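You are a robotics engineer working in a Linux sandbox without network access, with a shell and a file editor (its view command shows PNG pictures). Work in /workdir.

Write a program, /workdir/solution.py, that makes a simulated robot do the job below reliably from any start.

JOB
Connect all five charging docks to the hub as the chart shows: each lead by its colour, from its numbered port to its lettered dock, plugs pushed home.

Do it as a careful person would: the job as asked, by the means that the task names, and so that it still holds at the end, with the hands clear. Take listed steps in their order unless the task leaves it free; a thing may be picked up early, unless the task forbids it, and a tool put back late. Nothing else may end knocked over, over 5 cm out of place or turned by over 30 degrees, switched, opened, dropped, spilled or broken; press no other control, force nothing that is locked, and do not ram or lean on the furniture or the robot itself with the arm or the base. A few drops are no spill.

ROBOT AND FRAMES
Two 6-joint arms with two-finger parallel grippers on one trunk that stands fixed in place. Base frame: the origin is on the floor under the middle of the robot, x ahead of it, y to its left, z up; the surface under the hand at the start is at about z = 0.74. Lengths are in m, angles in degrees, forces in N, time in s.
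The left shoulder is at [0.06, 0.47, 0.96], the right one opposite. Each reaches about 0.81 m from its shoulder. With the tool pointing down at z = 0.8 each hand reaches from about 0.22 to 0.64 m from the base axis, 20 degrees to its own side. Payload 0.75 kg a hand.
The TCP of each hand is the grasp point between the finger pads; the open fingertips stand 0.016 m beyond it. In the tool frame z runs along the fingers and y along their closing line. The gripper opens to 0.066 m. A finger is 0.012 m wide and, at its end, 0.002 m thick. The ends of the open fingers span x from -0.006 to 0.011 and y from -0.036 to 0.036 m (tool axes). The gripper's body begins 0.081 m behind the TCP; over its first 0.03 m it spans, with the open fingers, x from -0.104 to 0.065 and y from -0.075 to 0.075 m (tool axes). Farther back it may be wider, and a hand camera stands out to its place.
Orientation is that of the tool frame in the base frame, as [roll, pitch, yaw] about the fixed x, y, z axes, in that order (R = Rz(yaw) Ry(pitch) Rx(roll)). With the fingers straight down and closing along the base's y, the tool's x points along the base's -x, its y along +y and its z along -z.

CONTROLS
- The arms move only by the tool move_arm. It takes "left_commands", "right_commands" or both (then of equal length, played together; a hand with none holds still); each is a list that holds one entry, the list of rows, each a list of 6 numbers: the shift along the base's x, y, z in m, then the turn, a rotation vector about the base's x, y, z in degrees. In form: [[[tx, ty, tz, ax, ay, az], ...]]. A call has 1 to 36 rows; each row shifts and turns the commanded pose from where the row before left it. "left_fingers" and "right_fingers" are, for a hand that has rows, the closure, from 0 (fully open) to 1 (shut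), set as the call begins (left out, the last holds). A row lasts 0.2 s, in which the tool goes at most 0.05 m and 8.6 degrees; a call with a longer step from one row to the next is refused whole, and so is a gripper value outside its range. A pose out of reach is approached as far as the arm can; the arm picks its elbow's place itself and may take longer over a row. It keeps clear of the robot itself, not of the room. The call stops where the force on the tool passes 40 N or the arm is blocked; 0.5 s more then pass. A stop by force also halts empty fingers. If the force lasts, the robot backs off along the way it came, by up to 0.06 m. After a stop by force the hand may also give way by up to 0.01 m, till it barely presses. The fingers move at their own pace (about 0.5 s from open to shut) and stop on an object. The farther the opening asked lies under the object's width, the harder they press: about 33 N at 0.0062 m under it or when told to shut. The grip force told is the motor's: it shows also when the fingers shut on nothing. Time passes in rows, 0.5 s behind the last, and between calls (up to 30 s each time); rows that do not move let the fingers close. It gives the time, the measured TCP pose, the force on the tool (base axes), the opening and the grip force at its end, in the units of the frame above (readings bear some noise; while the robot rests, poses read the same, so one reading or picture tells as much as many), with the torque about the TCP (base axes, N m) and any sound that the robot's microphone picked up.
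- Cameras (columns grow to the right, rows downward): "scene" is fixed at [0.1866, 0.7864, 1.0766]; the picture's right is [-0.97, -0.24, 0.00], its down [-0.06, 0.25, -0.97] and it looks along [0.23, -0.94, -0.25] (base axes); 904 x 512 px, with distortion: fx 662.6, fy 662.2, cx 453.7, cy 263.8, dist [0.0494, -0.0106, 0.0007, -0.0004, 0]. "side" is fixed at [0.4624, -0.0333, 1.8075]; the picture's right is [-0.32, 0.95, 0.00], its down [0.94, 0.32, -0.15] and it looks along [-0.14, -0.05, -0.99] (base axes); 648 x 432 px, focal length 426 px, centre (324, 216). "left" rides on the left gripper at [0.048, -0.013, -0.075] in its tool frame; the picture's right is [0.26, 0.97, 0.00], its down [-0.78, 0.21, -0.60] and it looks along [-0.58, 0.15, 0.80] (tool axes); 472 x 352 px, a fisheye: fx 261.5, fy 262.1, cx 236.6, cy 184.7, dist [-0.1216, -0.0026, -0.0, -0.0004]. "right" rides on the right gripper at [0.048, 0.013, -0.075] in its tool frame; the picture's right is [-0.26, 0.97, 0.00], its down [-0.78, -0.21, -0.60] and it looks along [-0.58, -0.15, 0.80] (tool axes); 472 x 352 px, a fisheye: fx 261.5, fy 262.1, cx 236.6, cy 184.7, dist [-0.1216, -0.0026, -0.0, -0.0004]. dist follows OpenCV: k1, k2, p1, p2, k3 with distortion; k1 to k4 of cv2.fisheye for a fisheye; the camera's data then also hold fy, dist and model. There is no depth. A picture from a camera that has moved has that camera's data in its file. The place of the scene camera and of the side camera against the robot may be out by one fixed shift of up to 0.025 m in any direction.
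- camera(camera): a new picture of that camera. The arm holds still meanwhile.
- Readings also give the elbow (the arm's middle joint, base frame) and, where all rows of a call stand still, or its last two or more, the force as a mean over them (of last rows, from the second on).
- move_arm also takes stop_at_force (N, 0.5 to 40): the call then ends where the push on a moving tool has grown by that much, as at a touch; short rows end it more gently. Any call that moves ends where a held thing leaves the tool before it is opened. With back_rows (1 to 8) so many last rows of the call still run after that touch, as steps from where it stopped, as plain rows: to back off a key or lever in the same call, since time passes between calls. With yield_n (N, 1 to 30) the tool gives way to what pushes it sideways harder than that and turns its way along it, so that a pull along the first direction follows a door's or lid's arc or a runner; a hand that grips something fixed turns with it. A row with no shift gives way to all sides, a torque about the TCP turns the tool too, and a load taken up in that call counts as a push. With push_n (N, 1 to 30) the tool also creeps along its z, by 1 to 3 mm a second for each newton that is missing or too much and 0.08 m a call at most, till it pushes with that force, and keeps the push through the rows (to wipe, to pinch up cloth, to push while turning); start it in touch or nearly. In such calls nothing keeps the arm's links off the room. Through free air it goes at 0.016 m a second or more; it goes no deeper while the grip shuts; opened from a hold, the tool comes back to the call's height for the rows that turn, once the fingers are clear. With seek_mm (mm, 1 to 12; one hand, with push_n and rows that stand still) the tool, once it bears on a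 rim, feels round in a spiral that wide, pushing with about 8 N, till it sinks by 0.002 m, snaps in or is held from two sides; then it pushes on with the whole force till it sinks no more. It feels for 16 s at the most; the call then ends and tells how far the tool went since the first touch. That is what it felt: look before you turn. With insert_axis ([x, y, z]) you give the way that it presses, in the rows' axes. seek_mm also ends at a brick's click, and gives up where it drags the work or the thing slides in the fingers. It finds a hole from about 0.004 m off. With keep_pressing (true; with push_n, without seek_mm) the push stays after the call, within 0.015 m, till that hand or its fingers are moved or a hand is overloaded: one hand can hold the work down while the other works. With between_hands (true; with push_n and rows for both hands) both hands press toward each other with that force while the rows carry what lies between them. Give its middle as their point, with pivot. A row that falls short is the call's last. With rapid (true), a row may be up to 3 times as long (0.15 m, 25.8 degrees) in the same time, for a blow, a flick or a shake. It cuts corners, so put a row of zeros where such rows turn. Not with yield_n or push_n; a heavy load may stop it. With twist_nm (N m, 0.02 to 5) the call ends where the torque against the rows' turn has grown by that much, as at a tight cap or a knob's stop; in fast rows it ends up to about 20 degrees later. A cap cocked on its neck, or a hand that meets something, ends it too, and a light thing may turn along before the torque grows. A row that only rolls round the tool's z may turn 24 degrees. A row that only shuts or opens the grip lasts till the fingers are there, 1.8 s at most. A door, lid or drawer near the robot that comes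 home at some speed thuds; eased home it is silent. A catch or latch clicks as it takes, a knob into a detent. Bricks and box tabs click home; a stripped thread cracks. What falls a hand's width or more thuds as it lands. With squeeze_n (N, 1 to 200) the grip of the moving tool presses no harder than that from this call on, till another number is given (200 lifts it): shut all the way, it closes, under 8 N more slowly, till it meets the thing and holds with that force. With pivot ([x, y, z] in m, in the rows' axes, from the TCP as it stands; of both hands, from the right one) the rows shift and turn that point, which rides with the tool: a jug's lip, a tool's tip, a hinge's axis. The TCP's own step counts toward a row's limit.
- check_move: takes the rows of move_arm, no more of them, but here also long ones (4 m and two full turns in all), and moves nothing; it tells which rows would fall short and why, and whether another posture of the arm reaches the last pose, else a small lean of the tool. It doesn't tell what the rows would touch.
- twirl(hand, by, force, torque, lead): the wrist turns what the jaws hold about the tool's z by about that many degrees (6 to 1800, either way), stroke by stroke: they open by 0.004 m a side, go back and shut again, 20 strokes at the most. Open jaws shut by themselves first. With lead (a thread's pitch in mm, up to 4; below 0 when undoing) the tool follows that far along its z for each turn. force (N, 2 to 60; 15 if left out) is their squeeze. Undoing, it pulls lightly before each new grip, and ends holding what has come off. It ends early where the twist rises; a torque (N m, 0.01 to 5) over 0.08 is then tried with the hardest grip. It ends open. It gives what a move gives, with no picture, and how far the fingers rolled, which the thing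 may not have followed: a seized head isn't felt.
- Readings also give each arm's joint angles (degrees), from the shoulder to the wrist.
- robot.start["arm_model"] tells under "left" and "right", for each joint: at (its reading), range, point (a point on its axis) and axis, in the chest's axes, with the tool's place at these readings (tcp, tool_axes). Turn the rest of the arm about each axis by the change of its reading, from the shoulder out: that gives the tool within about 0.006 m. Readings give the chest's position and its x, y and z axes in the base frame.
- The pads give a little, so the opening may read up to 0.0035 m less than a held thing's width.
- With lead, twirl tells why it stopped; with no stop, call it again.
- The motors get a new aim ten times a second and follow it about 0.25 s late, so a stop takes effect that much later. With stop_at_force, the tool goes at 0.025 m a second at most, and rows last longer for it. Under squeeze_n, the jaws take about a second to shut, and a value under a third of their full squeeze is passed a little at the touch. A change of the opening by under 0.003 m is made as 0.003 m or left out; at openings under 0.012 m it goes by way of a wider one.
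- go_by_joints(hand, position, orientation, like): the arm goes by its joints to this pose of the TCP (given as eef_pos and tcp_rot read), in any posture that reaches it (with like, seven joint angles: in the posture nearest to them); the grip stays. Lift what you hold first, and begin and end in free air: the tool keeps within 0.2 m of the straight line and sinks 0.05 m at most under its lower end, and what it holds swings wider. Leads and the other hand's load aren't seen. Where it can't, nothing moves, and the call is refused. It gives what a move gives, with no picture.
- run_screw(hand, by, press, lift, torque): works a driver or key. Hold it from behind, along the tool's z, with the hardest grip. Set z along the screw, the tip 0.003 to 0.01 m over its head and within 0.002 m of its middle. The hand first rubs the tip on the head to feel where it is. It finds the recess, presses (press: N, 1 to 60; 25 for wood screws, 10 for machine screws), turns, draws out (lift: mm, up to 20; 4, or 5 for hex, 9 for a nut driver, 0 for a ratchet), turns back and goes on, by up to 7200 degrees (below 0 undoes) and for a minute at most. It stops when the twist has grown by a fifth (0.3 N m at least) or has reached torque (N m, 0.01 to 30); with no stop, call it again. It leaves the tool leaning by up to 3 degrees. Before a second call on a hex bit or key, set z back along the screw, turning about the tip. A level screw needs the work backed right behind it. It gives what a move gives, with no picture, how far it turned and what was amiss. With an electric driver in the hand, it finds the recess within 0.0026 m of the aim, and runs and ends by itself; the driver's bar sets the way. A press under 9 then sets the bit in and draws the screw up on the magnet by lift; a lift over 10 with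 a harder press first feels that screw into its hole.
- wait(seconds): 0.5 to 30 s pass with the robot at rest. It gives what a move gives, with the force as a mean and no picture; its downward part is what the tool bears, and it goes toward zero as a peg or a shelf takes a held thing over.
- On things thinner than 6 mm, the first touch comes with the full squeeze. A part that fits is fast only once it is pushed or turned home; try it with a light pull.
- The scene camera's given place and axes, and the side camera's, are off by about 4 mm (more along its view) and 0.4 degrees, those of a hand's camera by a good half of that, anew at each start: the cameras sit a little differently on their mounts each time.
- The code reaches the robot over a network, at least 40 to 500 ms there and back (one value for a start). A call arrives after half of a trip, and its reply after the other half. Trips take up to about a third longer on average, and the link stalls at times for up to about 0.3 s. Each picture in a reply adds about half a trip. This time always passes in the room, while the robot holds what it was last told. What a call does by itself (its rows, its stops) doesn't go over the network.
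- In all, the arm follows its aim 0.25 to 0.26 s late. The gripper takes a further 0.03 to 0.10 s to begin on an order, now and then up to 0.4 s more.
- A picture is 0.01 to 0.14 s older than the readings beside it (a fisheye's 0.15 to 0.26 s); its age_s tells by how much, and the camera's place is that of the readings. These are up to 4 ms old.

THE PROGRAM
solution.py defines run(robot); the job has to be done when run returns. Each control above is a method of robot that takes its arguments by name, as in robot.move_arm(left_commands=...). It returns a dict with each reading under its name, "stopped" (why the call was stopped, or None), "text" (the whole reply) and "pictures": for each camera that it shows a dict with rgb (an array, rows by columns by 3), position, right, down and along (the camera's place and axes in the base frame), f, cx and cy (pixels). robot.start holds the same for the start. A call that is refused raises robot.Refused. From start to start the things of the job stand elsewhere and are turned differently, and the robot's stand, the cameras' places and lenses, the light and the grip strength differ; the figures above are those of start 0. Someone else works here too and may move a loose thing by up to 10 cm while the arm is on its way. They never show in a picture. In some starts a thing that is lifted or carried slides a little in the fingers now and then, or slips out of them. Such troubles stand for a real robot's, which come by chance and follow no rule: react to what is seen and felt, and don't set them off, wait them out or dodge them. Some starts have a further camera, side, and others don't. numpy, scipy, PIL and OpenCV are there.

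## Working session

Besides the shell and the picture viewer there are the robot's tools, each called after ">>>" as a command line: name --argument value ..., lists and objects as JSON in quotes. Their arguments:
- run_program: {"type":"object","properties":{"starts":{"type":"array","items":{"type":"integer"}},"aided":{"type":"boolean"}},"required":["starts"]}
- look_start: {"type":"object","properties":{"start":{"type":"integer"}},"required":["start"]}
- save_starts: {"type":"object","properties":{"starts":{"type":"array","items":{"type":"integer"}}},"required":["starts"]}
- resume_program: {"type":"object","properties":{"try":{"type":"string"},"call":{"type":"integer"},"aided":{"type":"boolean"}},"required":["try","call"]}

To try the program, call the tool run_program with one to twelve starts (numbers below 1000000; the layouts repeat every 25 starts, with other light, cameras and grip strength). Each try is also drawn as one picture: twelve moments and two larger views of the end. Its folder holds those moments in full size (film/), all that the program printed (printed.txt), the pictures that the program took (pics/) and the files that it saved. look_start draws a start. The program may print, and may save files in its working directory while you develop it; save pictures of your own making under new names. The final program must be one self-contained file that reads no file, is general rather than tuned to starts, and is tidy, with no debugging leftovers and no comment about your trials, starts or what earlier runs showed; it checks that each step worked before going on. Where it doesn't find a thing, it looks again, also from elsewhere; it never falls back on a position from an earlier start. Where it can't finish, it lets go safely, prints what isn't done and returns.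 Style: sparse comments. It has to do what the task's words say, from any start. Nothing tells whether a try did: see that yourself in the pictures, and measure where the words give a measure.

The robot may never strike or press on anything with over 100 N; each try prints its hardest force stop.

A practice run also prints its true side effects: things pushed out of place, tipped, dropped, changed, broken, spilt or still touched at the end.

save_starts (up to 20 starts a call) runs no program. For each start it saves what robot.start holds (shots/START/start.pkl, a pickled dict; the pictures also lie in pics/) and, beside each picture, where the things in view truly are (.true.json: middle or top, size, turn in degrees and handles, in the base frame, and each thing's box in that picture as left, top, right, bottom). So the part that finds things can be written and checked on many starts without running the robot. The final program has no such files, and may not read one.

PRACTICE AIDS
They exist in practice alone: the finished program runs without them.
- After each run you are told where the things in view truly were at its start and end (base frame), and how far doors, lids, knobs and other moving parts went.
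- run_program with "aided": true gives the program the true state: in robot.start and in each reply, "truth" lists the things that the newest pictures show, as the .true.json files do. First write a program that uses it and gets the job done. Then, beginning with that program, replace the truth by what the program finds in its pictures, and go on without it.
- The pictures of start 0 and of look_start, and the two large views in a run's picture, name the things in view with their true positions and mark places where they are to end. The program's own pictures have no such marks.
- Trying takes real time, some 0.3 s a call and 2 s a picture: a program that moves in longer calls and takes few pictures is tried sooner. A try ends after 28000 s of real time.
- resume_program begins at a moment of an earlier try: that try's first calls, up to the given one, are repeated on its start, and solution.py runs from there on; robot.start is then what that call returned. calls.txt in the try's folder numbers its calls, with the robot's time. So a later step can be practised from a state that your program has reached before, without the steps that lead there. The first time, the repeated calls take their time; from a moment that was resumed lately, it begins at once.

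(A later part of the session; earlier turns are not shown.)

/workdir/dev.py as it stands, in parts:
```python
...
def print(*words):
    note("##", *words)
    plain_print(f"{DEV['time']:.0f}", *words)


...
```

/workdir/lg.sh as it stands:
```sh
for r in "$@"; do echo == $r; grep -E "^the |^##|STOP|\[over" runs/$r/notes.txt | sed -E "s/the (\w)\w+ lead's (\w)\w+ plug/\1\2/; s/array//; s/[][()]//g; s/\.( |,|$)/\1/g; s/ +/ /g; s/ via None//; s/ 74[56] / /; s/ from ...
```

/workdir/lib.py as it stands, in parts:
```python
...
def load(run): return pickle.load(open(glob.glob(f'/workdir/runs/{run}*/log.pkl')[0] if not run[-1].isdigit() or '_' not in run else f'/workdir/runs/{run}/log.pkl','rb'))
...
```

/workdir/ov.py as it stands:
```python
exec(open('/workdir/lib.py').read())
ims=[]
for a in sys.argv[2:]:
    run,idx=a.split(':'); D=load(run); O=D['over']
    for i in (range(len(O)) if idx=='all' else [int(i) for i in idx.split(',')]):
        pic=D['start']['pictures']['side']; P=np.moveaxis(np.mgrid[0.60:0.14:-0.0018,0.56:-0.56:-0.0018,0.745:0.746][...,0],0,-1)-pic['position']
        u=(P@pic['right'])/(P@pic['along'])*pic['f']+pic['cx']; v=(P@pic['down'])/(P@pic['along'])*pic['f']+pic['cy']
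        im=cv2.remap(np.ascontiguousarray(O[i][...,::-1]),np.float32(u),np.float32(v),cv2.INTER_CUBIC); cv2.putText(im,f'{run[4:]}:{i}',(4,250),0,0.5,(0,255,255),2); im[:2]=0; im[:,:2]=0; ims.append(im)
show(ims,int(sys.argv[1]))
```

View /workdir/v/b.png

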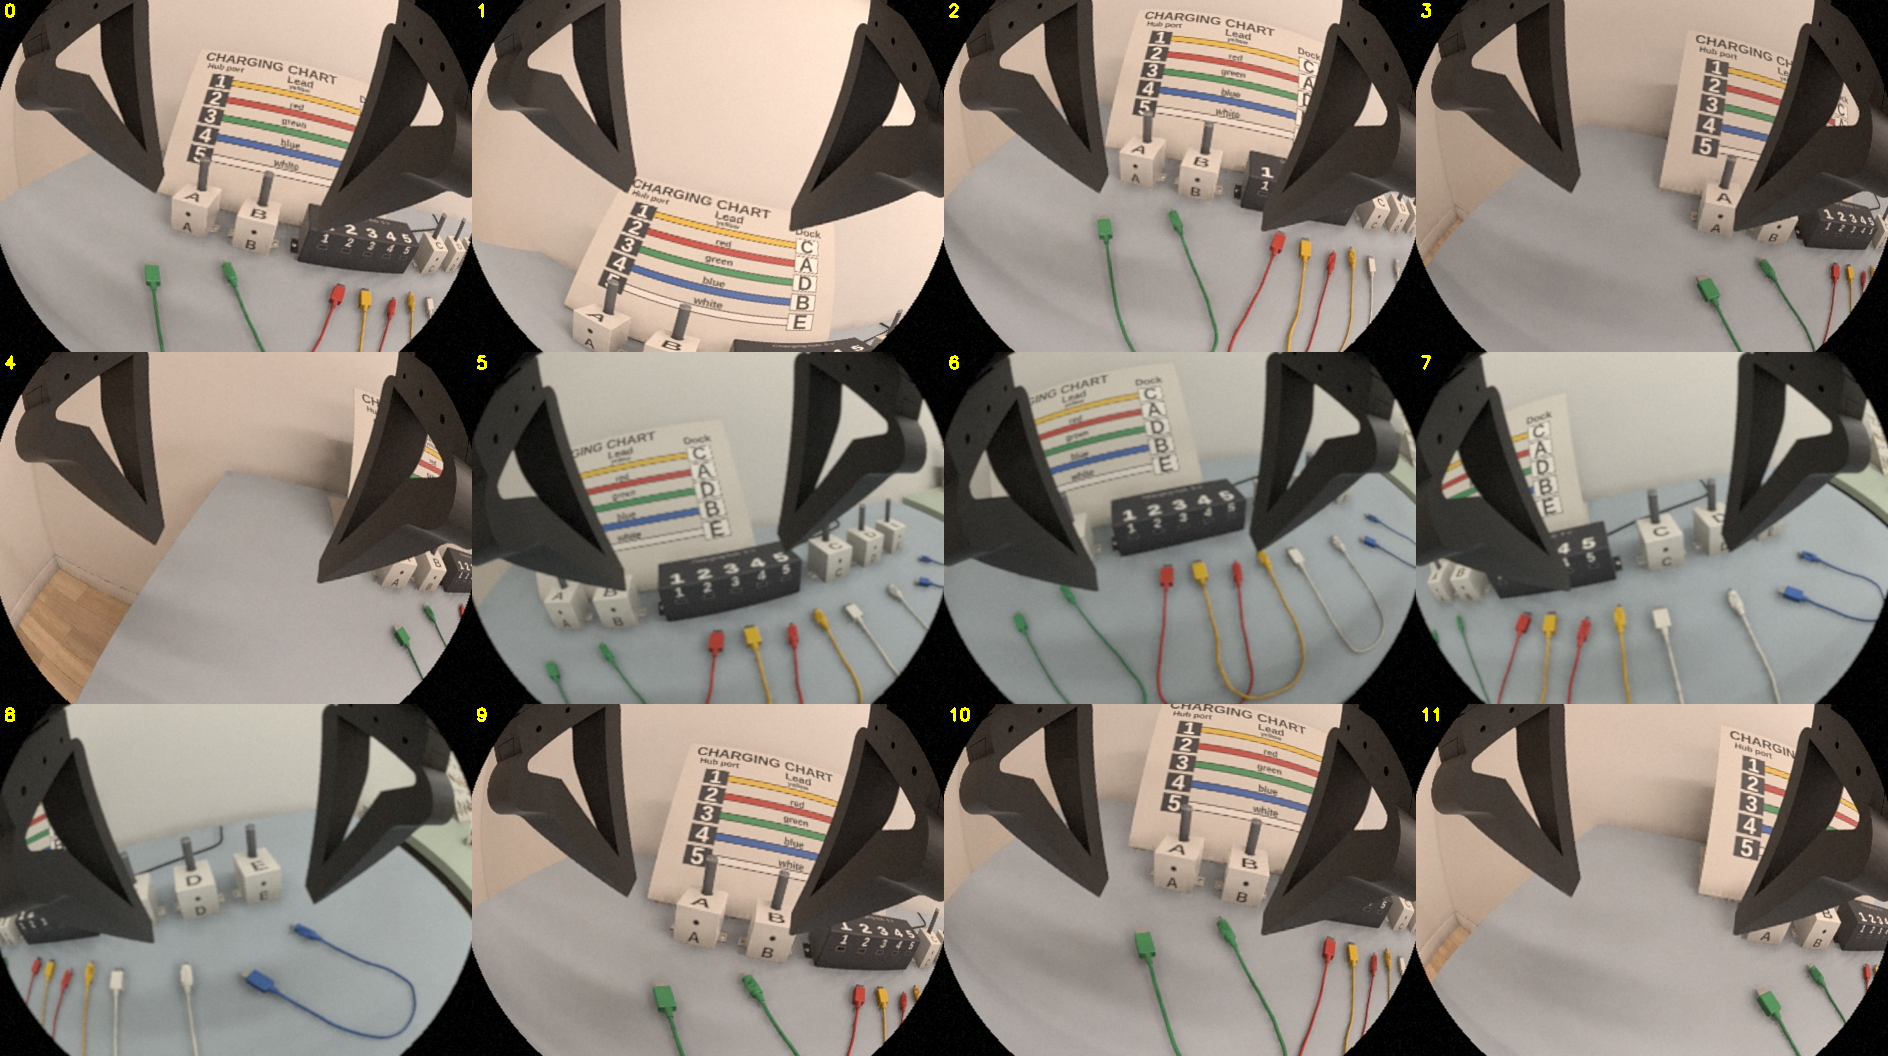

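```bash
cd /workdir && python3 - <<'E'
exec(open('/workdir/lib.py').read())
D=load('044_start284'); print(D['views'][0]['places'][:,1]*1000, D['views'][8]['places'][:,1]*1000, D['views'][-1]['places'][:,1]*1000)
E
sed -n '/^class Workplace/,/def socket/p' src/g_place.py; sed -n '/    def look(/,/    def credible/p' src/g_place.py | head -60; sed -n '/^class Bench/,/def places/p' src/d_bench.py; grep -n "def places" -A4 src/d_bench.py; grep -n "class Hub" -A9 src/d_bench.py; sed -n '/^class Chain/,$p' src/a_base.py
```

```text
[-135.3] [-138.    63.5  154.2 -275.7] [-139.8   62.   152.5 -275.8 -366.8 -457.4]
class Workplace:
    """Keeps track of the hub, the docks, the plugs and the cables, and moves the arms between them."""
    CRUISE = 0.825
    BODY = np.mgrid[-104:66:13, -75:76:12.5, -81:-112:-30].reshape(3, -1).T * MM

    def __init__(self, robot):
        self.arms = [Arm(robot, side) for side in ("left", "right")]
        self.bench = Bench(self.arms)
        self.plugs = [Plug(colour, kind) for colour in TINTS for kind in SHAPES]
        for index, plug in enumerate(self.plugs):
            plug.partner = self.plugs[index ^ 1]
        self.cables = {colour: np.zeros(Plan.GRID.shape[:2], np.float32) for colour in TINTS}
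        self.sharpness = np.full(Plan.GRID.shape[:2], 2.2, np.float32)
        self.mirages = {colour: [] for colour in TINTS}
        self.neutral, self.unseen, self.parked = {}, set(self.arms), set()

    def socket(self, plug):
    def look(self, arm, held=None):
        """A picture that corrects the hand's pose; held is what hides part of it, in the tool's frame."""
        view = arm.view()
        self.bench.advance(view)
        free = view.free
        if held:
            view.free = free * ~view.cover([transform(self.bench.true(arm), body) for body in held], 3)
        if not self.bench.parts:
            self.bench.find_hub(view)
        else:
            self.bench.track(view, tries=4000 if arm in self.unseen else 1000)
        if view.tracked:
            self.unseen.discard(arm)
        view.free = free
        keep(self, view)  # dev
        return view

    def chart_table(self, view):
        """Notes the cables and the loose plugs that a view shows, and gives its plan."""
        plan = Plan(view, self.bench.front(), self.standing())
        if plan.neutral is not None:
            self.neutral[view.arm] = plan.neutral
        clear = plan.valid & (plan.detail > self.sharpness)
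        self.sharpness[clear] = np.minimum(plan.detail[clear], 3.2)
        for colour, layer in plan.colours.items():
            self.cables[colour][clear] = layer[clear]
            self.note_plugs(plan, colour)
        return plan

    def note_plugs(self, plan, colour):
        loose = [plug for plug in self.plugs if plug.colour == colour and not plug.home]
        fresh = [new for new in (plan.plugs(colour) if loose else []) if self.credible(new) and not self.in_socket(new, plan.view)]
        trust = {new: new.trust for new in fresh}
        for old in [plug.seen for plug in loose if plug.seen]:
            same = next((new for new in fresh if np.linalg.norm(new.place - old.place) < 0.02), None)
            if same:
                same.flatness = old.flatness = same.flatness + 0.7 * old.flatness
            if plan.overlooks(old):
                continue
            if not same:
                trust[old] = old.trust * (0.55 if any(new.kind == old.kind for new in fresh) else 0.97)
            elif same.trust < 0.7 * old.trust:
                trust.pop(same, None)
                trust[old] = old.trust
        sightings = sorted(trust, key=trust.get, reverse=True)[:len(loose)]

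        def mismatch(plugs):
            """Ends are told apart by their looks, and where they look alike by where they were laid."""
            pairs = list(zip(plugs, sightings))
            unlike = [abs(sighting.flatness) for plug, sighting in pairs if plug.kind != sighting.kind]
            strayed = [np.linalg.norm(plug.last[:3, 3] - sighting.place) for plug, sighting in pairs if plug.handled]
            return len(unlike), sum(strayed), sum(unlike)

        for plug in loose:
            plug.seen = None
        for plug, sighting in zip(min(itertools.permutations(loose, len(sightings)), key=mismatch), sightings):
            plug.seen, plug.last = sighting, sighting.pose

    def credible(self, sighting):
class Bench:
    """A Kalman filter over where the hub and docks stand and how each hand's true pose differs from its reading.

    For each arm it holds joint offsets, flex under gravity, a shift of the base and a part that changes with posture.
    """
    OFFSETS, FLEX, BASE, LOCAL = slice(0, 6), slice(6, 9), slice(9, 12), slice(12, 18)
    SPREAD = np.r_[np.radians([1.5, 1.5, 2, 3, 3, 3.5, 0.7, 0.7, 0.7]), np.full(3, 3 * MM),
                   np.radians([0.2, 0.25, 0.3, 0.5, 0.5, 0.5])]
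    SIZE = len(SPREAD)

    def __init__(self, arms):
        self.first = {arm: k * self.SIZE for k, arm in enumerate(arms)}
        self.state, self.cov = np.zeros(2 * self.SIZE), np.diag(np.tile(self.SPREAD, 2) ** 2)
        self.last_q = {arm: arm.q for arm in arms}
        self.parts, self.edges = [], np.zeros(0, EDGE)

    def places(self, state=None):
70:    def places(self, state=None):
71-        flat = (self.state if state is None else state)[2 * self.SIZE:].reshape(-1, 2)
72-        return np.c_[flat, np.full(len(flat), TABLE)]
73-
74-    def front(self):
18:class Hub:
19-    """The hub's shape, from the foot of its front's middle."""
20-    LOW, HIGH = np.array([[0, -97, 0], [74, 97, 55]]) * MM
21-    SOCKETS = np.array([(0, 36 * k, 32.1) for k in (2, 1, 0, -1, -2)]) * MM
22-    BODIES = [box(LOW, HIGH)]
23-    LABELS, LABEL_PLACES = "12345", [((20.5, 0, 22.9), X, 26), ((0, 0, 14), Z, 13.2)]
24-    KIND = "flat"
25-
26-    @classmethod
27-    def edges(cls):
class Chain:
    """Kinematics of one arm."""
    JOINTS = [0, 1, 3, 4, 5, 6]
    REACH = 0.588
    HEEL, RAIL = box((65, -25, -111), (65, 25, -81)) * MM, (0.178, 0.835)

    def __init__(self, start, side):
        model = start["arm_model"][side]
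        chest = from_axes(start["chest position"], start["chest axes"])
        self.zero = np.radians(model["at"])[self.JOINTS]
        self.limits = np.radians(model["range"])[self.JOINTS]
        self.points = transform(chest, np.array(model["point"])[self.JOINTS])
        self.axes = unit(np.array(model["axis"])[self.JOINTS]) @ chest[:3, :3].T
        self.tool = chest @ from_axes(model["tcp"], model["tool_axes"])
        self.wrist = transform(inverse(self.tool), self.points[4])

    def forward(self, q):
        """The tool's pose and its Jacobian."""
        turn, shift, axes, points = np.eye(3), np.zeros(3), [], []
        for axis, point, angle in zip(self.axes, self.points, q - self.zero):
            axes.append(turn @ axis)
            points.append(turn @ point + shift)
            turn = turn @ rot(axis * angle)
            shift = points[-1] - turn @ point
        pose = frame(shift, turn) @ self.tool
        return pose, np.vstack([np.cross(axes, pose[:3, 3] - points).T, np.transpose(axes)])

    def solve(self, pose, q):
        q = np.array(q)
        for _ in range(40):
            now, jacobian = self.forward(q)
            error = twist(now, pose)
            if np.abs(error).max() < 1e-6:
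                break
            step = np.linalg.solve(jacobian.T @ jacobian + 1e-6 * np.eye(6), jacobian.T @ error)
            q += step * min(1, 0.5 / np.abs(step).max())
        if q[4] < 0:
            q[3:] = q[3] + np.pi, -q[4], q[5] + np.pi
        return (q + np.pi) % (2 * np.pi) - np.pi

    def stretch(self, pose):
        return np.linalg.norm(transform(pose, self.wrist) - self.points[1])

    def stages(self, start, end, q):
        """Poses on the line between two, turned so that the wrist neither straightens nor meets a limit."""
        first, last = self.solve(start, q), self.solve(end, q)
        shares = np.linspace(0, 1, int(np.abs(last - first)[3:].max() / (50 * DEG)) + 2)[1:-1]
        return [frame(start[:3, 3] + share * (end - start)[:3, 3], self.forward(first + share * (last - first))[0][:3, :3])
                for share in shares]

    def leeway(self, pose, q):
        """How far the posture is from full stretch, the robot's body, joint limits and a straight wrist; below 0 is unusable."""
        rail = (transform(pose, self.HEEL)[:, ::2] - self.RAIL).max(1).min()
        room = min(self.REACH - self.stretch(pose), np.linalg.norm(transform(pose, self.wrist)[:2]) - 0.155, rail) / 0.03
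        if room < 0:
            return room
        q = self.solve(pose, q)
        if np.abs(twist(self.forward(q)[0], pose)).max() > 1e-4:
            return -1.0
        limit = np.minimum(q - self.limits[:, 0], self.limits[:, 1] - q).min()
        return min(room, (limit - 6 * DEG) / (15 * DEG), (q[4] - 12 * DEG) / (15 * DEG))
```

```bash
cd /workdir && bash lg.sh 044_start269 | sed -E 's/\.[0-9]//g; s/ via /→/' | grep -v "!!\|out of reach" | cut -c1-50 | tr '\n' '|'; echo; awk '/a cable lies across the blue/{f=1} f' runs/044_start269/notes.txt | grep -v "view\|^## the right" | cut -c1-110 | head -24; python3 ov.py 3 044_start269:3,5,6,7,8,9; grep -l "meet the robot" runs/0[34]*/notes.txt
```

```text
== 044_start269||rr A L22 404 63 27→437, 110 , 0 @0|yf 1 L22 390 -16 20 @1|bf 4 R22 388 -219 -9→297, -330 , -23 @2|wf 5 R15 463 -143 -3→397, -210 , 25 @3|yr C R22 422 -104 -27 @4|wf 5 R22 400 -211 -5 @5|br B R0 346 -304 -7→317, -390 , 0 @6|wr E R22 464 -233 -9 @7|rf 2 L22 365 143 27 @8|rr A L22 434 110 24 @9|bf 4 R0 288 -371 8→317, -90 , 32|## a cable lies across bf|bf 4 righttug 0 289 -371 8→317, -100 , 29|bf 4 righttug 0 291 -370 7→317, -100 , 33|bf 4 righttug 8 287 -384 -13→317, -100 , 33|bf 4 righttug 0 287 -384 -13→317, -100 , 33|bf 4 righttug 0 287 -384 -13→317, -200 , 8|bf 4 righttug 22 285 -385 -13→317, -90 , 34|bf 4 righttug 22 285 -385 -13→317, -100 , 34|## bf has to be taken another way|bf 4 righttug 0 289 -385 -13→317, -100 , 34|bf 4 righttug 8 289 -389 -15→317, -90 , 36|## bf has to be taken another way|bf 4 righttug 0 290 -388 -15→317, -140 , 26|bf 4 righttug 15 290 -388 -15→317, -90 , 36|bf 4 righttug 0 292 -387 -15→317, -90 , 36 @10|br B R22 304 -197 -88→317, 70 , 0 @11|br B L22 317 69 3 @12|gr D L22 458 280 28→317, 10 , -55 @13|gf 3 L22 419 357 43→317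, 80 , 0 @14|gr D R22 319 21 -20→317, -200 , -24 @15|gf 3 L15 319 86 19→277, 120 , 44 @16|gf 3 R22 276 120 47→317, 0 , 0 @17|gf 3 R22 319 0 7→317, -150 , 0 @18|bf 4 L22 334 -98 -72→317, -90 , -70 @19|gf 3 R34 315 -149 -13 @20|gr D R22 316 -201 -65 @21|bf 4 R22 316 -89 -73 @22|## calls 656 time 899 cpu 112||
## a cable lies across the blue lead's flat plug
the blue lead's flat plug 4 righttug 0 from [ 289. -371.  745.] 8 via (array([ 317.1, -100. ]), 29)
  down [-1.4 -1.1  1.9] [-8.3 -5.4 32.1]
  eased [-1.5 -0.6  2.4] [-4.3 -2.8 16. ]
  tug 5 0.0 w 5.0
##       !! right hand out of reach, approached as far as the arm can: row 5 (row 5: the arm would meet the ro
the blue lead's flat plug 4 righttug 0 from [ 291. -370.  745.] 7 via (array([ 317.1, -100. ]), 33)
  down [1.3 0.3 1.4] [-0.7 -1.6 25.8]
  eased [1.3 0.6 2.1] [-2.3 -2.2 10.8]
  tug 8 0.0 w 4.3
##       !! right hand out of reach, approached as far as the arm can: row 4 (row 4: the arm would meet the ro
the blue lead's flat plug 4 righttug 8 from [ 287. -384.  745.] -13 via (array([ 317.1, -100. ]), 33)
##       !! right hand out of reach, approached as far as the arm can: row 2 (row 2: the arm would meet the ro
the blue lead's flat plug 4 righttug 0 from [ 287. -384.  745.] -13 via (array([ 317.1, -100. ]), 33)
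##       !! right hand out of reach, approached as far as the arm can: row 7 (row 7: the arm would meet the ro
the blue lead's flat plug 4 righttug 0 from [ 287. -384.  745.] -13 via (array([ 317.1, -200. ]), 8)
##       !! right hand out of reach, approached as far as the arm can: row 1 (row 1: the arm would meet the ro
the blue lead's flat plug 4 righttug 22 from [ 285. -385.  745.] -13 via (array([317.1, -90. ]), 34)
##       !! right hand out of reach, approached as far as the arm can: row 2 (row 2: the arm would meet the ro
the blue lead's flat plug 4 righttug 22 from [ 285. -385.  745.] -13 via (array([ 317.1, -100. ]), 34)
## the blue lead's flat plug has to be taken another way
the blue lead's flat plug 4 righttug 0 from [ 289. -385.  745.] -13 via (array([ 317.1, -100. ]), 34)
  down [ 0.  -0.5  0.5] [-6.3 -4.4 30.4]
  eased [ 0.1 -0.3  0.6] [-2.6 -3.8 17.3]
runs/032_start168/notes.txt
runs/033_start156/notes.txt
runs/044_start269/notes.txt
```

View /workdir/v/b.png

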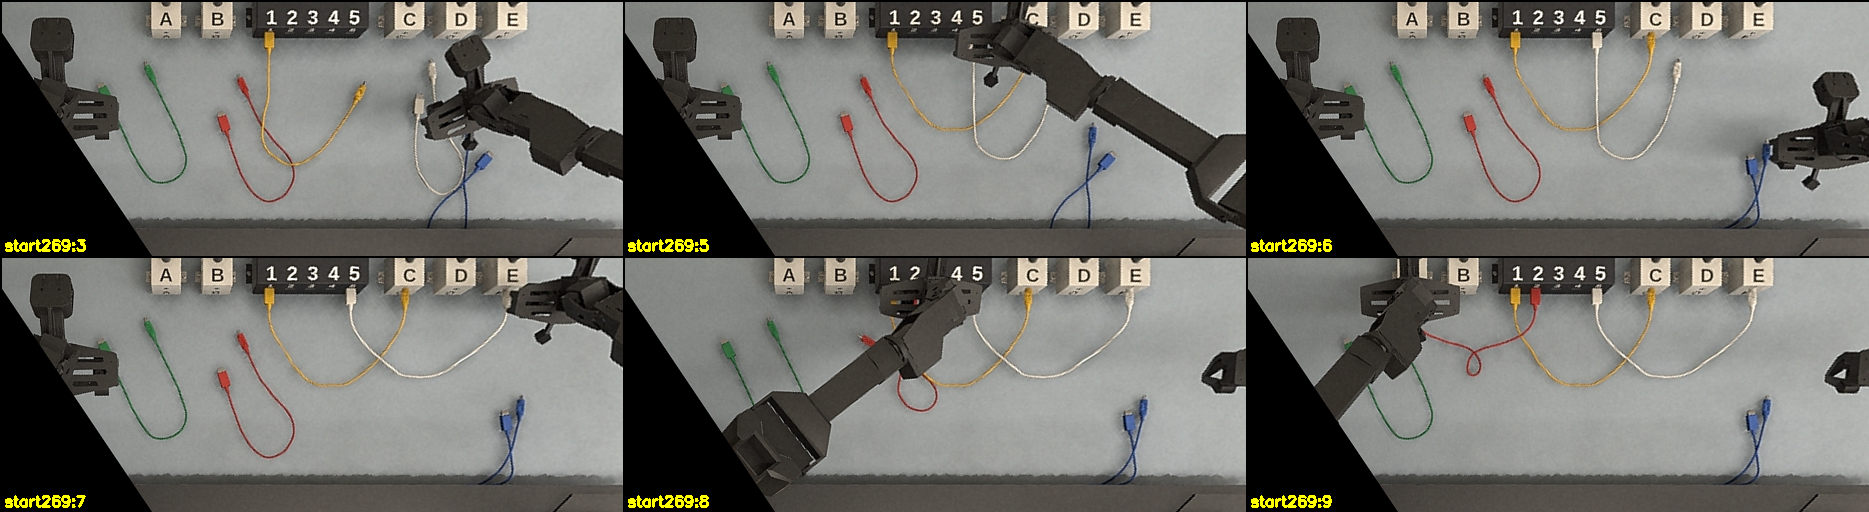

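```bash
cd /workdir; ls; ls src; wc -l src/*; cat build.py; cat src/g_place.py
```

```text
a1.py
a2.py
a3.py
b1.py
b2.py
build.py
c1.py
cam.py
d1.py
dev.py
df.py
e1.py
e2.py
e3.py
e4.py
ev.py
exp_base.py
f1.py
f2.py
fault.py
final_a.py
ins.py
ins2.py
k1.py
kin.py
l1.py
l2.py
lg.sh
lib.py
m1.py
m2.py
m3.py
mid.py
mont.py
ov.py
oz.py
p1.py
p2.py
p3.py
p4.py
p5.py
pics
pl.sh
poses004.pkl
poses004b.pkl
probe2.py
probe_base.py
q1.py
q2.py
q3.py
q4.py
q5.py
q6.py
q7.py
q8.py
r1.py
resume.py
runs
s1.py
s2.py
s3.py
s4.py
s5.py
shots
solution.py
src
src_v1
src_v10
src_v11
src_v12
src_v13
src_v2
src_v3
src_v4
src_v5
src_v6
src_v7
src_v8
src_v9
start0
sub.py
sv.py
t1.py
t2.py
t3.py
t4.py
t5.py
t6.py
t7.py
t8.py
trk0.py
unused.py
v
v1.py
v2.py
v3.py
views011.pkl
w1.py
w2.py
x1.py
y1.py
y2.py
y3.py
y4.py
y5.py
y6.py
z1.py
z2.py
z3.py
z4.py
z5.py
z6.py
z7.py
a_base.py
b_arm.py
c_view.py
d_bench.py
e_plugs.py
f_read.py
g_place.py
h_hand.py
i_order.py
j_job.py
   154 src/a_base.py
   160 src/b_arm.py
   175 src/c_view.py
   245 src/d_bench.py
   250 src/e_plugs.py
    91 src/f_read.py
   304 src/g_place.py
   373 src/h_hand.py
   323 src/i_order.py
   242 src/j_job.py
  2317 total
import glob,sys
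s=''.join(open(f).read() for f in sorted(glob.glob('/workdir/src/[a-z]_*.py')))
if 'final' in sys.argv: s=''.join(l for l in s.splitlines(True) if not l.rstrip().endswith('# dev'))
else: s+=open('/workdir/dev.py').read()
open('/workdir/solution.py','w').write(s); compile(s,'solution.py','exec'); print(len(s.splitlines()),'lines')


# ---------------------------------------------------------------- what is where

class Plug:
    PATIENCE = 8

    def __init__(self, colour, kind):
        self.colour, self.kind, self.shape = colour, kind, SHAPES[kind]
        self.partner = self.part = self.offset = self.seen = self.last = None
        self.home = self.pressed = self.doubted = self.covered = self.handled = False
        self.failures = self.asides = self.tugs = self.relaid = 0
        self.tried, self.mishaps = [], Counter()

    @property
    def given_up(self):
        return self.failures >= self.PATIENCE

    def swap_ends(self):
        """Notes that what was taken for this plug is the lead's other one."""
        for end in (self, self.partner):
            if end.seen:
                end.seen.flatness = -3 if end.kind == "flat" else 3

    def __str__(self):
        return f"the {self.colour} lead's {self.kind} plug"


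def hull_points(corners, count):
    """Points along all lines between the corners."""
    shares = np.linspace(0, 1, count)[:, None]
    return np.concatenate([a + shares * (b - a) for k, a in enumerate(corners) for b in corners[:k]])


class Workplace:
    """Keeps track of the hub, the docks, the plugs and the cables, and moves the arms between them."""
    CRUISE = 0.825
    BODY = np.mgrid[-104:66:13, -75:76:12.5, -81:-112:-30].reshape(3, -1).T * MM

    def __init__(self, robot):
        self.arms = [Arm(robot, side) for side in ("left", "right")]
        self.bench = Bench(self.arms)
        self.plugs = [Plug(colour, kind) for colour in TINTS for kind in SHAPES]
        for index, plug in enumerate(self.plugs):
            plug.partner = self.plugs[index ^ 1]
        self.cables = {colour: np.zeros(Plan.GRID.shape[:2], np.float32) for colour in TINTS}
        self.sharpness = np.full(Plan.GRID.shape[:2], 2.2, np.float32)
        self.mirages = {colour: [] for colour in TINTS}
        self.neutral, self.unseen, self.parked = {}, set(self.arms), set()

    def socket(self, plug):
        return self.bench.places()[plug.part] + plug.offset

    def seated(self, plug, depth=None):
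        """The plug's pose when it is home, or with its tip that deep in its socket."""
        return frame(self.socket(plug) + (plug.shape.travel if depth is None else depth) * X - plug.shape.tip)

    def pose_of(self, plug):
        """Where a plug is, or else where it most likely is."""
        if plug.home:
            return self.seated(plug)
        known = [pose for pose in (plug.last, plug.partner.last) if pose is not None]
        return known[0] if known else self.seated(plug, -0.1)

    def standing(self):
        return self.bench.bodies() + [transform(self.seated(plug), body) for plug in self.plugs if plug.home
                                      for body in plug.shape.bodies]

    def clearance(self, tool, width, plugs=True):
        """The hand's distance from the hub, the docks, the plugs in them and the chart behind."""
        points = np.concatenate([transform(tool, self.BODY)] + [hull_points(side, 8) for side in fingers(tool, width)[:2]])
        bodies = self.standing() if plugs else self.bench.bodies()
        outside = [np.maximum(np.maximum(body.min(0) - points, points - body.max(0)), 0) for body in bodies]
        return min(np.linalg.norm(outside, axis=2).min(), self.bench.front() + 0.11 - points[:, 0].max())

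    def leeway(self, arm, *poses):
        """How easily the arm truly takes these poses, up to 1; below 0 it cannot."""
        if max(arm.chain.stretch(pose) for pose in poses) > Chain.REACH + 0.03:
            return -1
        return min([arm.chain.leeway(self.bench.reading_for(arm, pose), arm.rest) for pose in poses] + [1])

    def move(self, arm, *poses, **options):
        self.parked.discard(arm)
        arm.move(*[self.bench.reading_for(arm, pose) for pose in poses], **options)

    def creep(self, arm, pose, rows=2, free=True):
        arm.creep(self.bench.reading_for(arm, pose), rows, free)

    def travel(self, arm, pose, opening=None):
        """Goes to a pose over everything that lies on the table, with the other arm out of the way."""
        for other in self.arms:
            if other is not arm and other not in self.parked:
                self.park(other)
        self.fly(arm, pose, opening)

    def fly(self, arm, pose, opening=None):
        now, way = self.bench.true(arm), []
        change = twist(now, pose)
        if np.linalg.norm(change[:2]) > 0.03 or np.linalg.norm(change[3:]) > 15 * DEG:
            way = [shifted(end, (min(0, self.bench.front() - 0.06 - end[0, 3]) if self.bench.parts else 0, 0,
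                                 max(0, self.CRUISE - end[2, 3]))) for end in (now, pose)]
            if arm.flipped:
                self.move(arm, way[0], shifted(way[0], 0.08 * Z), free=False)
                arm.unflip()
            way[1:1] = arm.chain.stages(*way, arm.rest)
            way = [end for end in way if min(np.linalg.norm(twist(end, other)[:3]) for other in (now, pose)) > 3 * MM]
        self.move(arm, *way, pose, opening=opening, still=1)

    def park(self, arm):
        self.fly(arm, tool_pose((0.33, 0.38 * arm.sign, 0.98), 0, 5 * DEG), Arm.OPEN)
        self.parked.add(arm)

    def look(self, arm, held=None):
        """A picture that corrects the hand's pose; held is what hides part of it, in the tool's frame."""
        view = arm.view()
        self.bench.advance(view)
        free = view.free
        if held:
            view.free = free * ~view.cover([transform(self.bench.true(arm), body) for body in held], 3)
        if not self.bench.parts:
            self.bench.find_hub(view)
        else:
            self.bench.track(view, tries=4000 if arm in self.unseen else 1000)
        if view.tracked:
            self.unseen.discard(arm)
        view.free = free
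        keep(self, view)  # dev
        return view

    def chart_table(self, view):
        """Notes the cables and the loose plugs that a view shows, and gives its plan."""
        plan = Plan(view, self.bench.front(), self.standing())
        if plan.neutral is not None:
            self.neutral[view.arm] = plan.neutral
        clear = plan.valid & (plan.detail > self.sharpness)
        self.sharpness[clear] = np.minimum(plan.detail[clear], 3.2)
        for colour, layer in plan.colours.items():
            self.cables[colour][clear] = layer[clear]
            self.note_plugs(plan, colour)
        return plan

    def note_plugs(self, plan, colour):
        loose = [plug for plug in self.plugs if plug.colour == colour and not plug.home]
        fresh = [new for new in (plan.plugs(colour) if loose else []) if self.credible(new) and not self.in_socket(new, plan.view)]
        trust = {new: new.trust for new in fresh}
        for old in [plug.seen for plug in loose if plug.seen]:
            same = next((new for new in fresh if np.linalg.norm(new.place - old.place) < 0.02), None)
            if same:
                same.flatness = old.flatness = same.flatness + 0.7 * old.flatness
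            if plan.overlooks(old):
                continue
            if not same:
                trust[old] = old.trust * (0.55 if any(new.kind == old.kind for new in fresh) else 0.97)
            elif same.trust < 0.7 * old.trust:
                trust.pop(same, None)
                trust[old] = old.trust
        sightings = sorted(trust, key=trust.get, reverse=True)[:len(loose)]

        def mismatch(plugs):
            """Ends are told apart by their looks, and where they look alike by where they were laid."""
            pairs = list(zip(plugs, sightings))
            unlike = [abs(sighting.flatness) for plug, sighting in pairs if plug.kind != sighting.kind]
            strayed = [np.linalg.norm(plug.last[:3, 3] - sighting.place) for plug, sighting in pairs if plug.handled]
            return len(unlike), sum(strayed), sum(unlike)

        for plug in loose:
            plug.seen = None
        for plug, sighting in zip(min(itertools.permutations(loose, len(sightings)), key=mismatch), sightings):
            plug.seen, plug.last = sighting, sighting.pose

    def credible(self, sighting):
        """A faint sighting counts only within the cable's reach, and not where one has proved false."""
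        ends = [self.pose_of(plug)[:3, 3] for plug in self.plugs if plug.colour == sighting.colour and (plug.home or plug.seen)]
        reach, mirage = ([np.linalg.norm(place - sighting.place) for place in places] for places in (ends, self.mirages[sighting.colour]))
        return sighting.score > Sighting.SURE or min(reach, default=0) < 0.45 and min(mirage, default=1) > 0.015

    def dismiss(self, plug, sighting):
        """Notes that a close look has not borne a sighting out."""
        if Sighting.GUESS < sighting.score < Sighting.SURE and not sighting.confirmed:
            self.mirages[plug.colour].append(sighting.place)
        if plug.seen is sighting:
            plug.seen = None

    def in_socket(self, sighting, view):
        """Whether what seems to lie on the table is a plug that is home."""
        sight = unit(sighting.place - view.eye)
        return any(np.linalg.norm(np.cross(self.seated(plug)[:3, 3] - view.eye, sight)) < 0.02
                   for plug in self.plugs if plug.home and plug.colour == sighting.colour)

    def scan(self, arm, pose=None, opening=None):
        if pose is not None:
            self.travel(arm, pose, opening)
        plan = self.chart_table(self.look(arm))
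        for plug in self.plugs:
            if plug.home and plan.view.tracked and self.presence(plan.view, plug) < 0.25:
                plug.doubted = True
        return plan

    def presence(self, view, plug):
        """How surely, from 0 to 1, a plug is in its socket; nan if that place is not in plain sight.

        A plug shows by its colour, but a white one on a white dock by hiding the dark hole.
        """
        camouflaged = plug.colour == "white" and plug.kind == Dock.KIND
        top = transform(self.seated(plug), np.mgrid[-12:9:2, -3:4:3, 3:4].reshape(3, -1).T * MM)
        mouth = self.socket(plug) + np.mgrid[:1, -2:3, -2:3].reshape(3, -1).T * MM
        if np.linalg.norm(top[0] - view.eye) > 0.2 or not view.shows(mouth if camouflaged else top).all():
            return np.nan
        if not camouflaged:
            share = likeness(sample(view.rgb, view.project(top)), self.neutral[view.arm], plug.colour).mean()
            return ramp(share, 0.65, 0.85) if plug.colour == "white" else share
        ring = self.socket(plug) + np.array([rot(angle * X) @ Y for angle in np.arange(12) * 30 * DEG]) * 8 * MM
        inner, outer = (sample(blur(view.rgb.mean(2), 1), view.project(points)) for points in (mouth, ring))
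        return float(inner.min() > 0.48 * np.median(outer))

    def gap(self, view, plug):
        """How far a plug stands out from being home; None if it does not show at its socket."""
        spread = [3 * MM, 0.7 * MM, 0.5 * MM, 1 * DEG, 1.5 * DEG, 1.5 * DEG]
        fits = [fit_plug(view, self.neutral[view.arm], plug.colour, plug.kind, shifted(self.seated(plug), -out * MM * X),
                         spread, reaches=(4, 3, 2, 2)) for out in (0, 3.5, 7)]
        pose, share = max(fits, key=itemgetter(1))
        note("  gap", plug.colour, plug.kind, f"share {share:.2f} colour {self.presence(view, plug):.2f}", (pose - self.seated(plug))[:3, 3] * 1000)  # dev
        mark(view, plug, pose)  # dev
        return self.seated(plug)[0, 3] - pose[0, 3] if share > 0.35 else None

    def clutter(self, colour, lying, half=20):
        """Square millimetres of a lead on a lying plug or where the fingers come down beside it."""
        points = transform(lying, np.mgrid[-12:13, -half:half + 1, :1].reshape(3, -1).T * MM)
        return float(sample(self.cables[colour], Plan.cells(points)).sum())

    def snags(self, plug, pose):
        """Square millimetres of other leads between the fingers when they come down on a plug's cable, if that is there."""
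        cells = Plan.cells(transform(pose, np.mgrid[-8:9, -10:11, :1].reshape(3, -1).T * MM))
        areas = {colour: sample(layer, cells).sum() for colour, layer in self.cables.items()}
        return sum(areas.values()) - areas[plug.colour] if areas[plug.colour] > 25 else np.inf

    def trail(self, plug, lying):
        """Follows a plug's cable; gives its pose for each 5 mm from the plug's middle on."""
        layer, bends = blur(self.cables[plug.colour], 1.5), np.radians([0, -8, 8, -18, 18, -32, 32])
        starts = transform(lying, [(-0.025, aside * MM, 0) for aside in (0, -2, 2, -4, 4)])
        paths, scores = np.c_[starts[:, :2], np.full(5, heading(lying))][:, None], np.array([0, -0.05, -0.05, -0.2, -0.2])
        for _ in range(34):
            yaws = paths[:, -1, 2:] + bends
            ends = np.dstack([paths[:, -1, :1] - 0.005 * np.cos(yaws), paths[:, -1, 1:2] - 0.005 * np.sin(yaws), yaws]).reshape(-1, 3)
            scores = (scores[:, None] - 1.5 * bends ** 2).ravel() + sample(layer, Plan.cells(ends))
            order = np.argsort(-scores)
            kept = order[np.sort(np.unique(np.round(ends[order] / (2 * MM, 2 * MM, 0.2)), axis=0, return_index=True)[1])[:600]]
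            paths, scores = np.concatenate([paths[kept // len(bends)], ends[kept, None]], 1), scores[kept]
        yaws = gaussian_filter1d(paths[0, :, 2], 1, mode="nearest")
        return [lying] * 5 + [plug.shape.lying(x, y, yaw) for (x, y, _), yaw in zip(paths[0], yaws)]

    def survey(self):
        """Finds the hub and the docks, reads their labels and the chart, and gives each plug its socket."""
        for arm in self.arms:
            self.park(arm)
            arm.mount = fit_mount(arm.picture(), arm.nominal)
        views, chart = [], None
        for ahead, aside, rise in ((0, 0, 0), (0.03, 0.06, -0.03), (-0.02, -0.05, 0.02), (0.05, 0.12, -0.05)):
            for arm in self.arms:
                for x, y, z, pitch in ((0.33, 0.06, 0.93, 35), (0.38, 0.05, 0.95, 70), (0.31, 0.05, 0.93, 20),
                                       (0.33, 0.22, 0.93, 25), (0.33, 0.38, 0.93, 20)):
                    if pitch > 60 and (chart or not self.bench.parts):
                        continue
                    self.travel(arm, tool_pose((x + ahead, (y + aside) * arm.sign, z + rise), 0, pitch * DEG))
                    view = self.look(arm)
                    if pitch > 60:
                        chart = read_chart(view, self.bench.front() + 0.135)
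                    elif view.tracked:
                        self.bench.find_docks(view)
                        views.append(view)
                    if pitch < 60 and arm not in self.unseen:
                        self.chart_table(view)
            sockets = self.name_sockets(views)
            if chart and sockets:
                for plug in self.plugs:
                    plug.label = chart[plug.colour][plug.kind == Dock.KIND]  # dev
                    plug.part, plug.offset = sockets[chart[plug.colour][plug.kind == Dock.KIND]]
                return
        raise Trouble("the hub, the docks and the chart could not all be made out")

    def name_sockets(self, views):
        """For each label its part and the socket's place on that; None while that is in doubt.

        A dock whose label fits no letter is forgotten, so that it is looked for anew.
        """
        scores, sockets = {}, {}
        for index, (part, place) in enumerate(zip(self.bench.parts, self.bench.places())):
            for number, socket in enumerate(part.SOCKETS):
                seen = [label for view in views for label in label_scores(view, part, place + socket)]
                weights = [rows * max(fit.max(), 0.01) ** 3 for fit, rows in seen]
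                scores[index, number] = np.average([fit for fit, _ in seen], 0, weights) if seen else np.zeros(len(part.LABELS))
        note("labels", np.array([np.sort(s)[-2:] * 100 for s in scores.values()]).round().ravel())  # dev
        wrong = [index for (index, _), fit in scores.items() if self.bench.parts[index] is Dock and fit.max() < 0.62]
        for index in wrong[::-1]:
            self.bench.drop(index)
        if wrong or len(self.bench.parts) <= len(Dock.LABELS):
            return None
        for part in (Hub, Dock):
            keys = [key for key in scores if self.bench.parts[key[0]] is part]
            names = assignment(np.array([scores[key] for key in keys]))
            if names is None:
                return None
            sockets.update({part.LABELS[name]: (index, part.SOCKETS[number]) for (index, number), name in zip(keys, names)})
        return sockets
```

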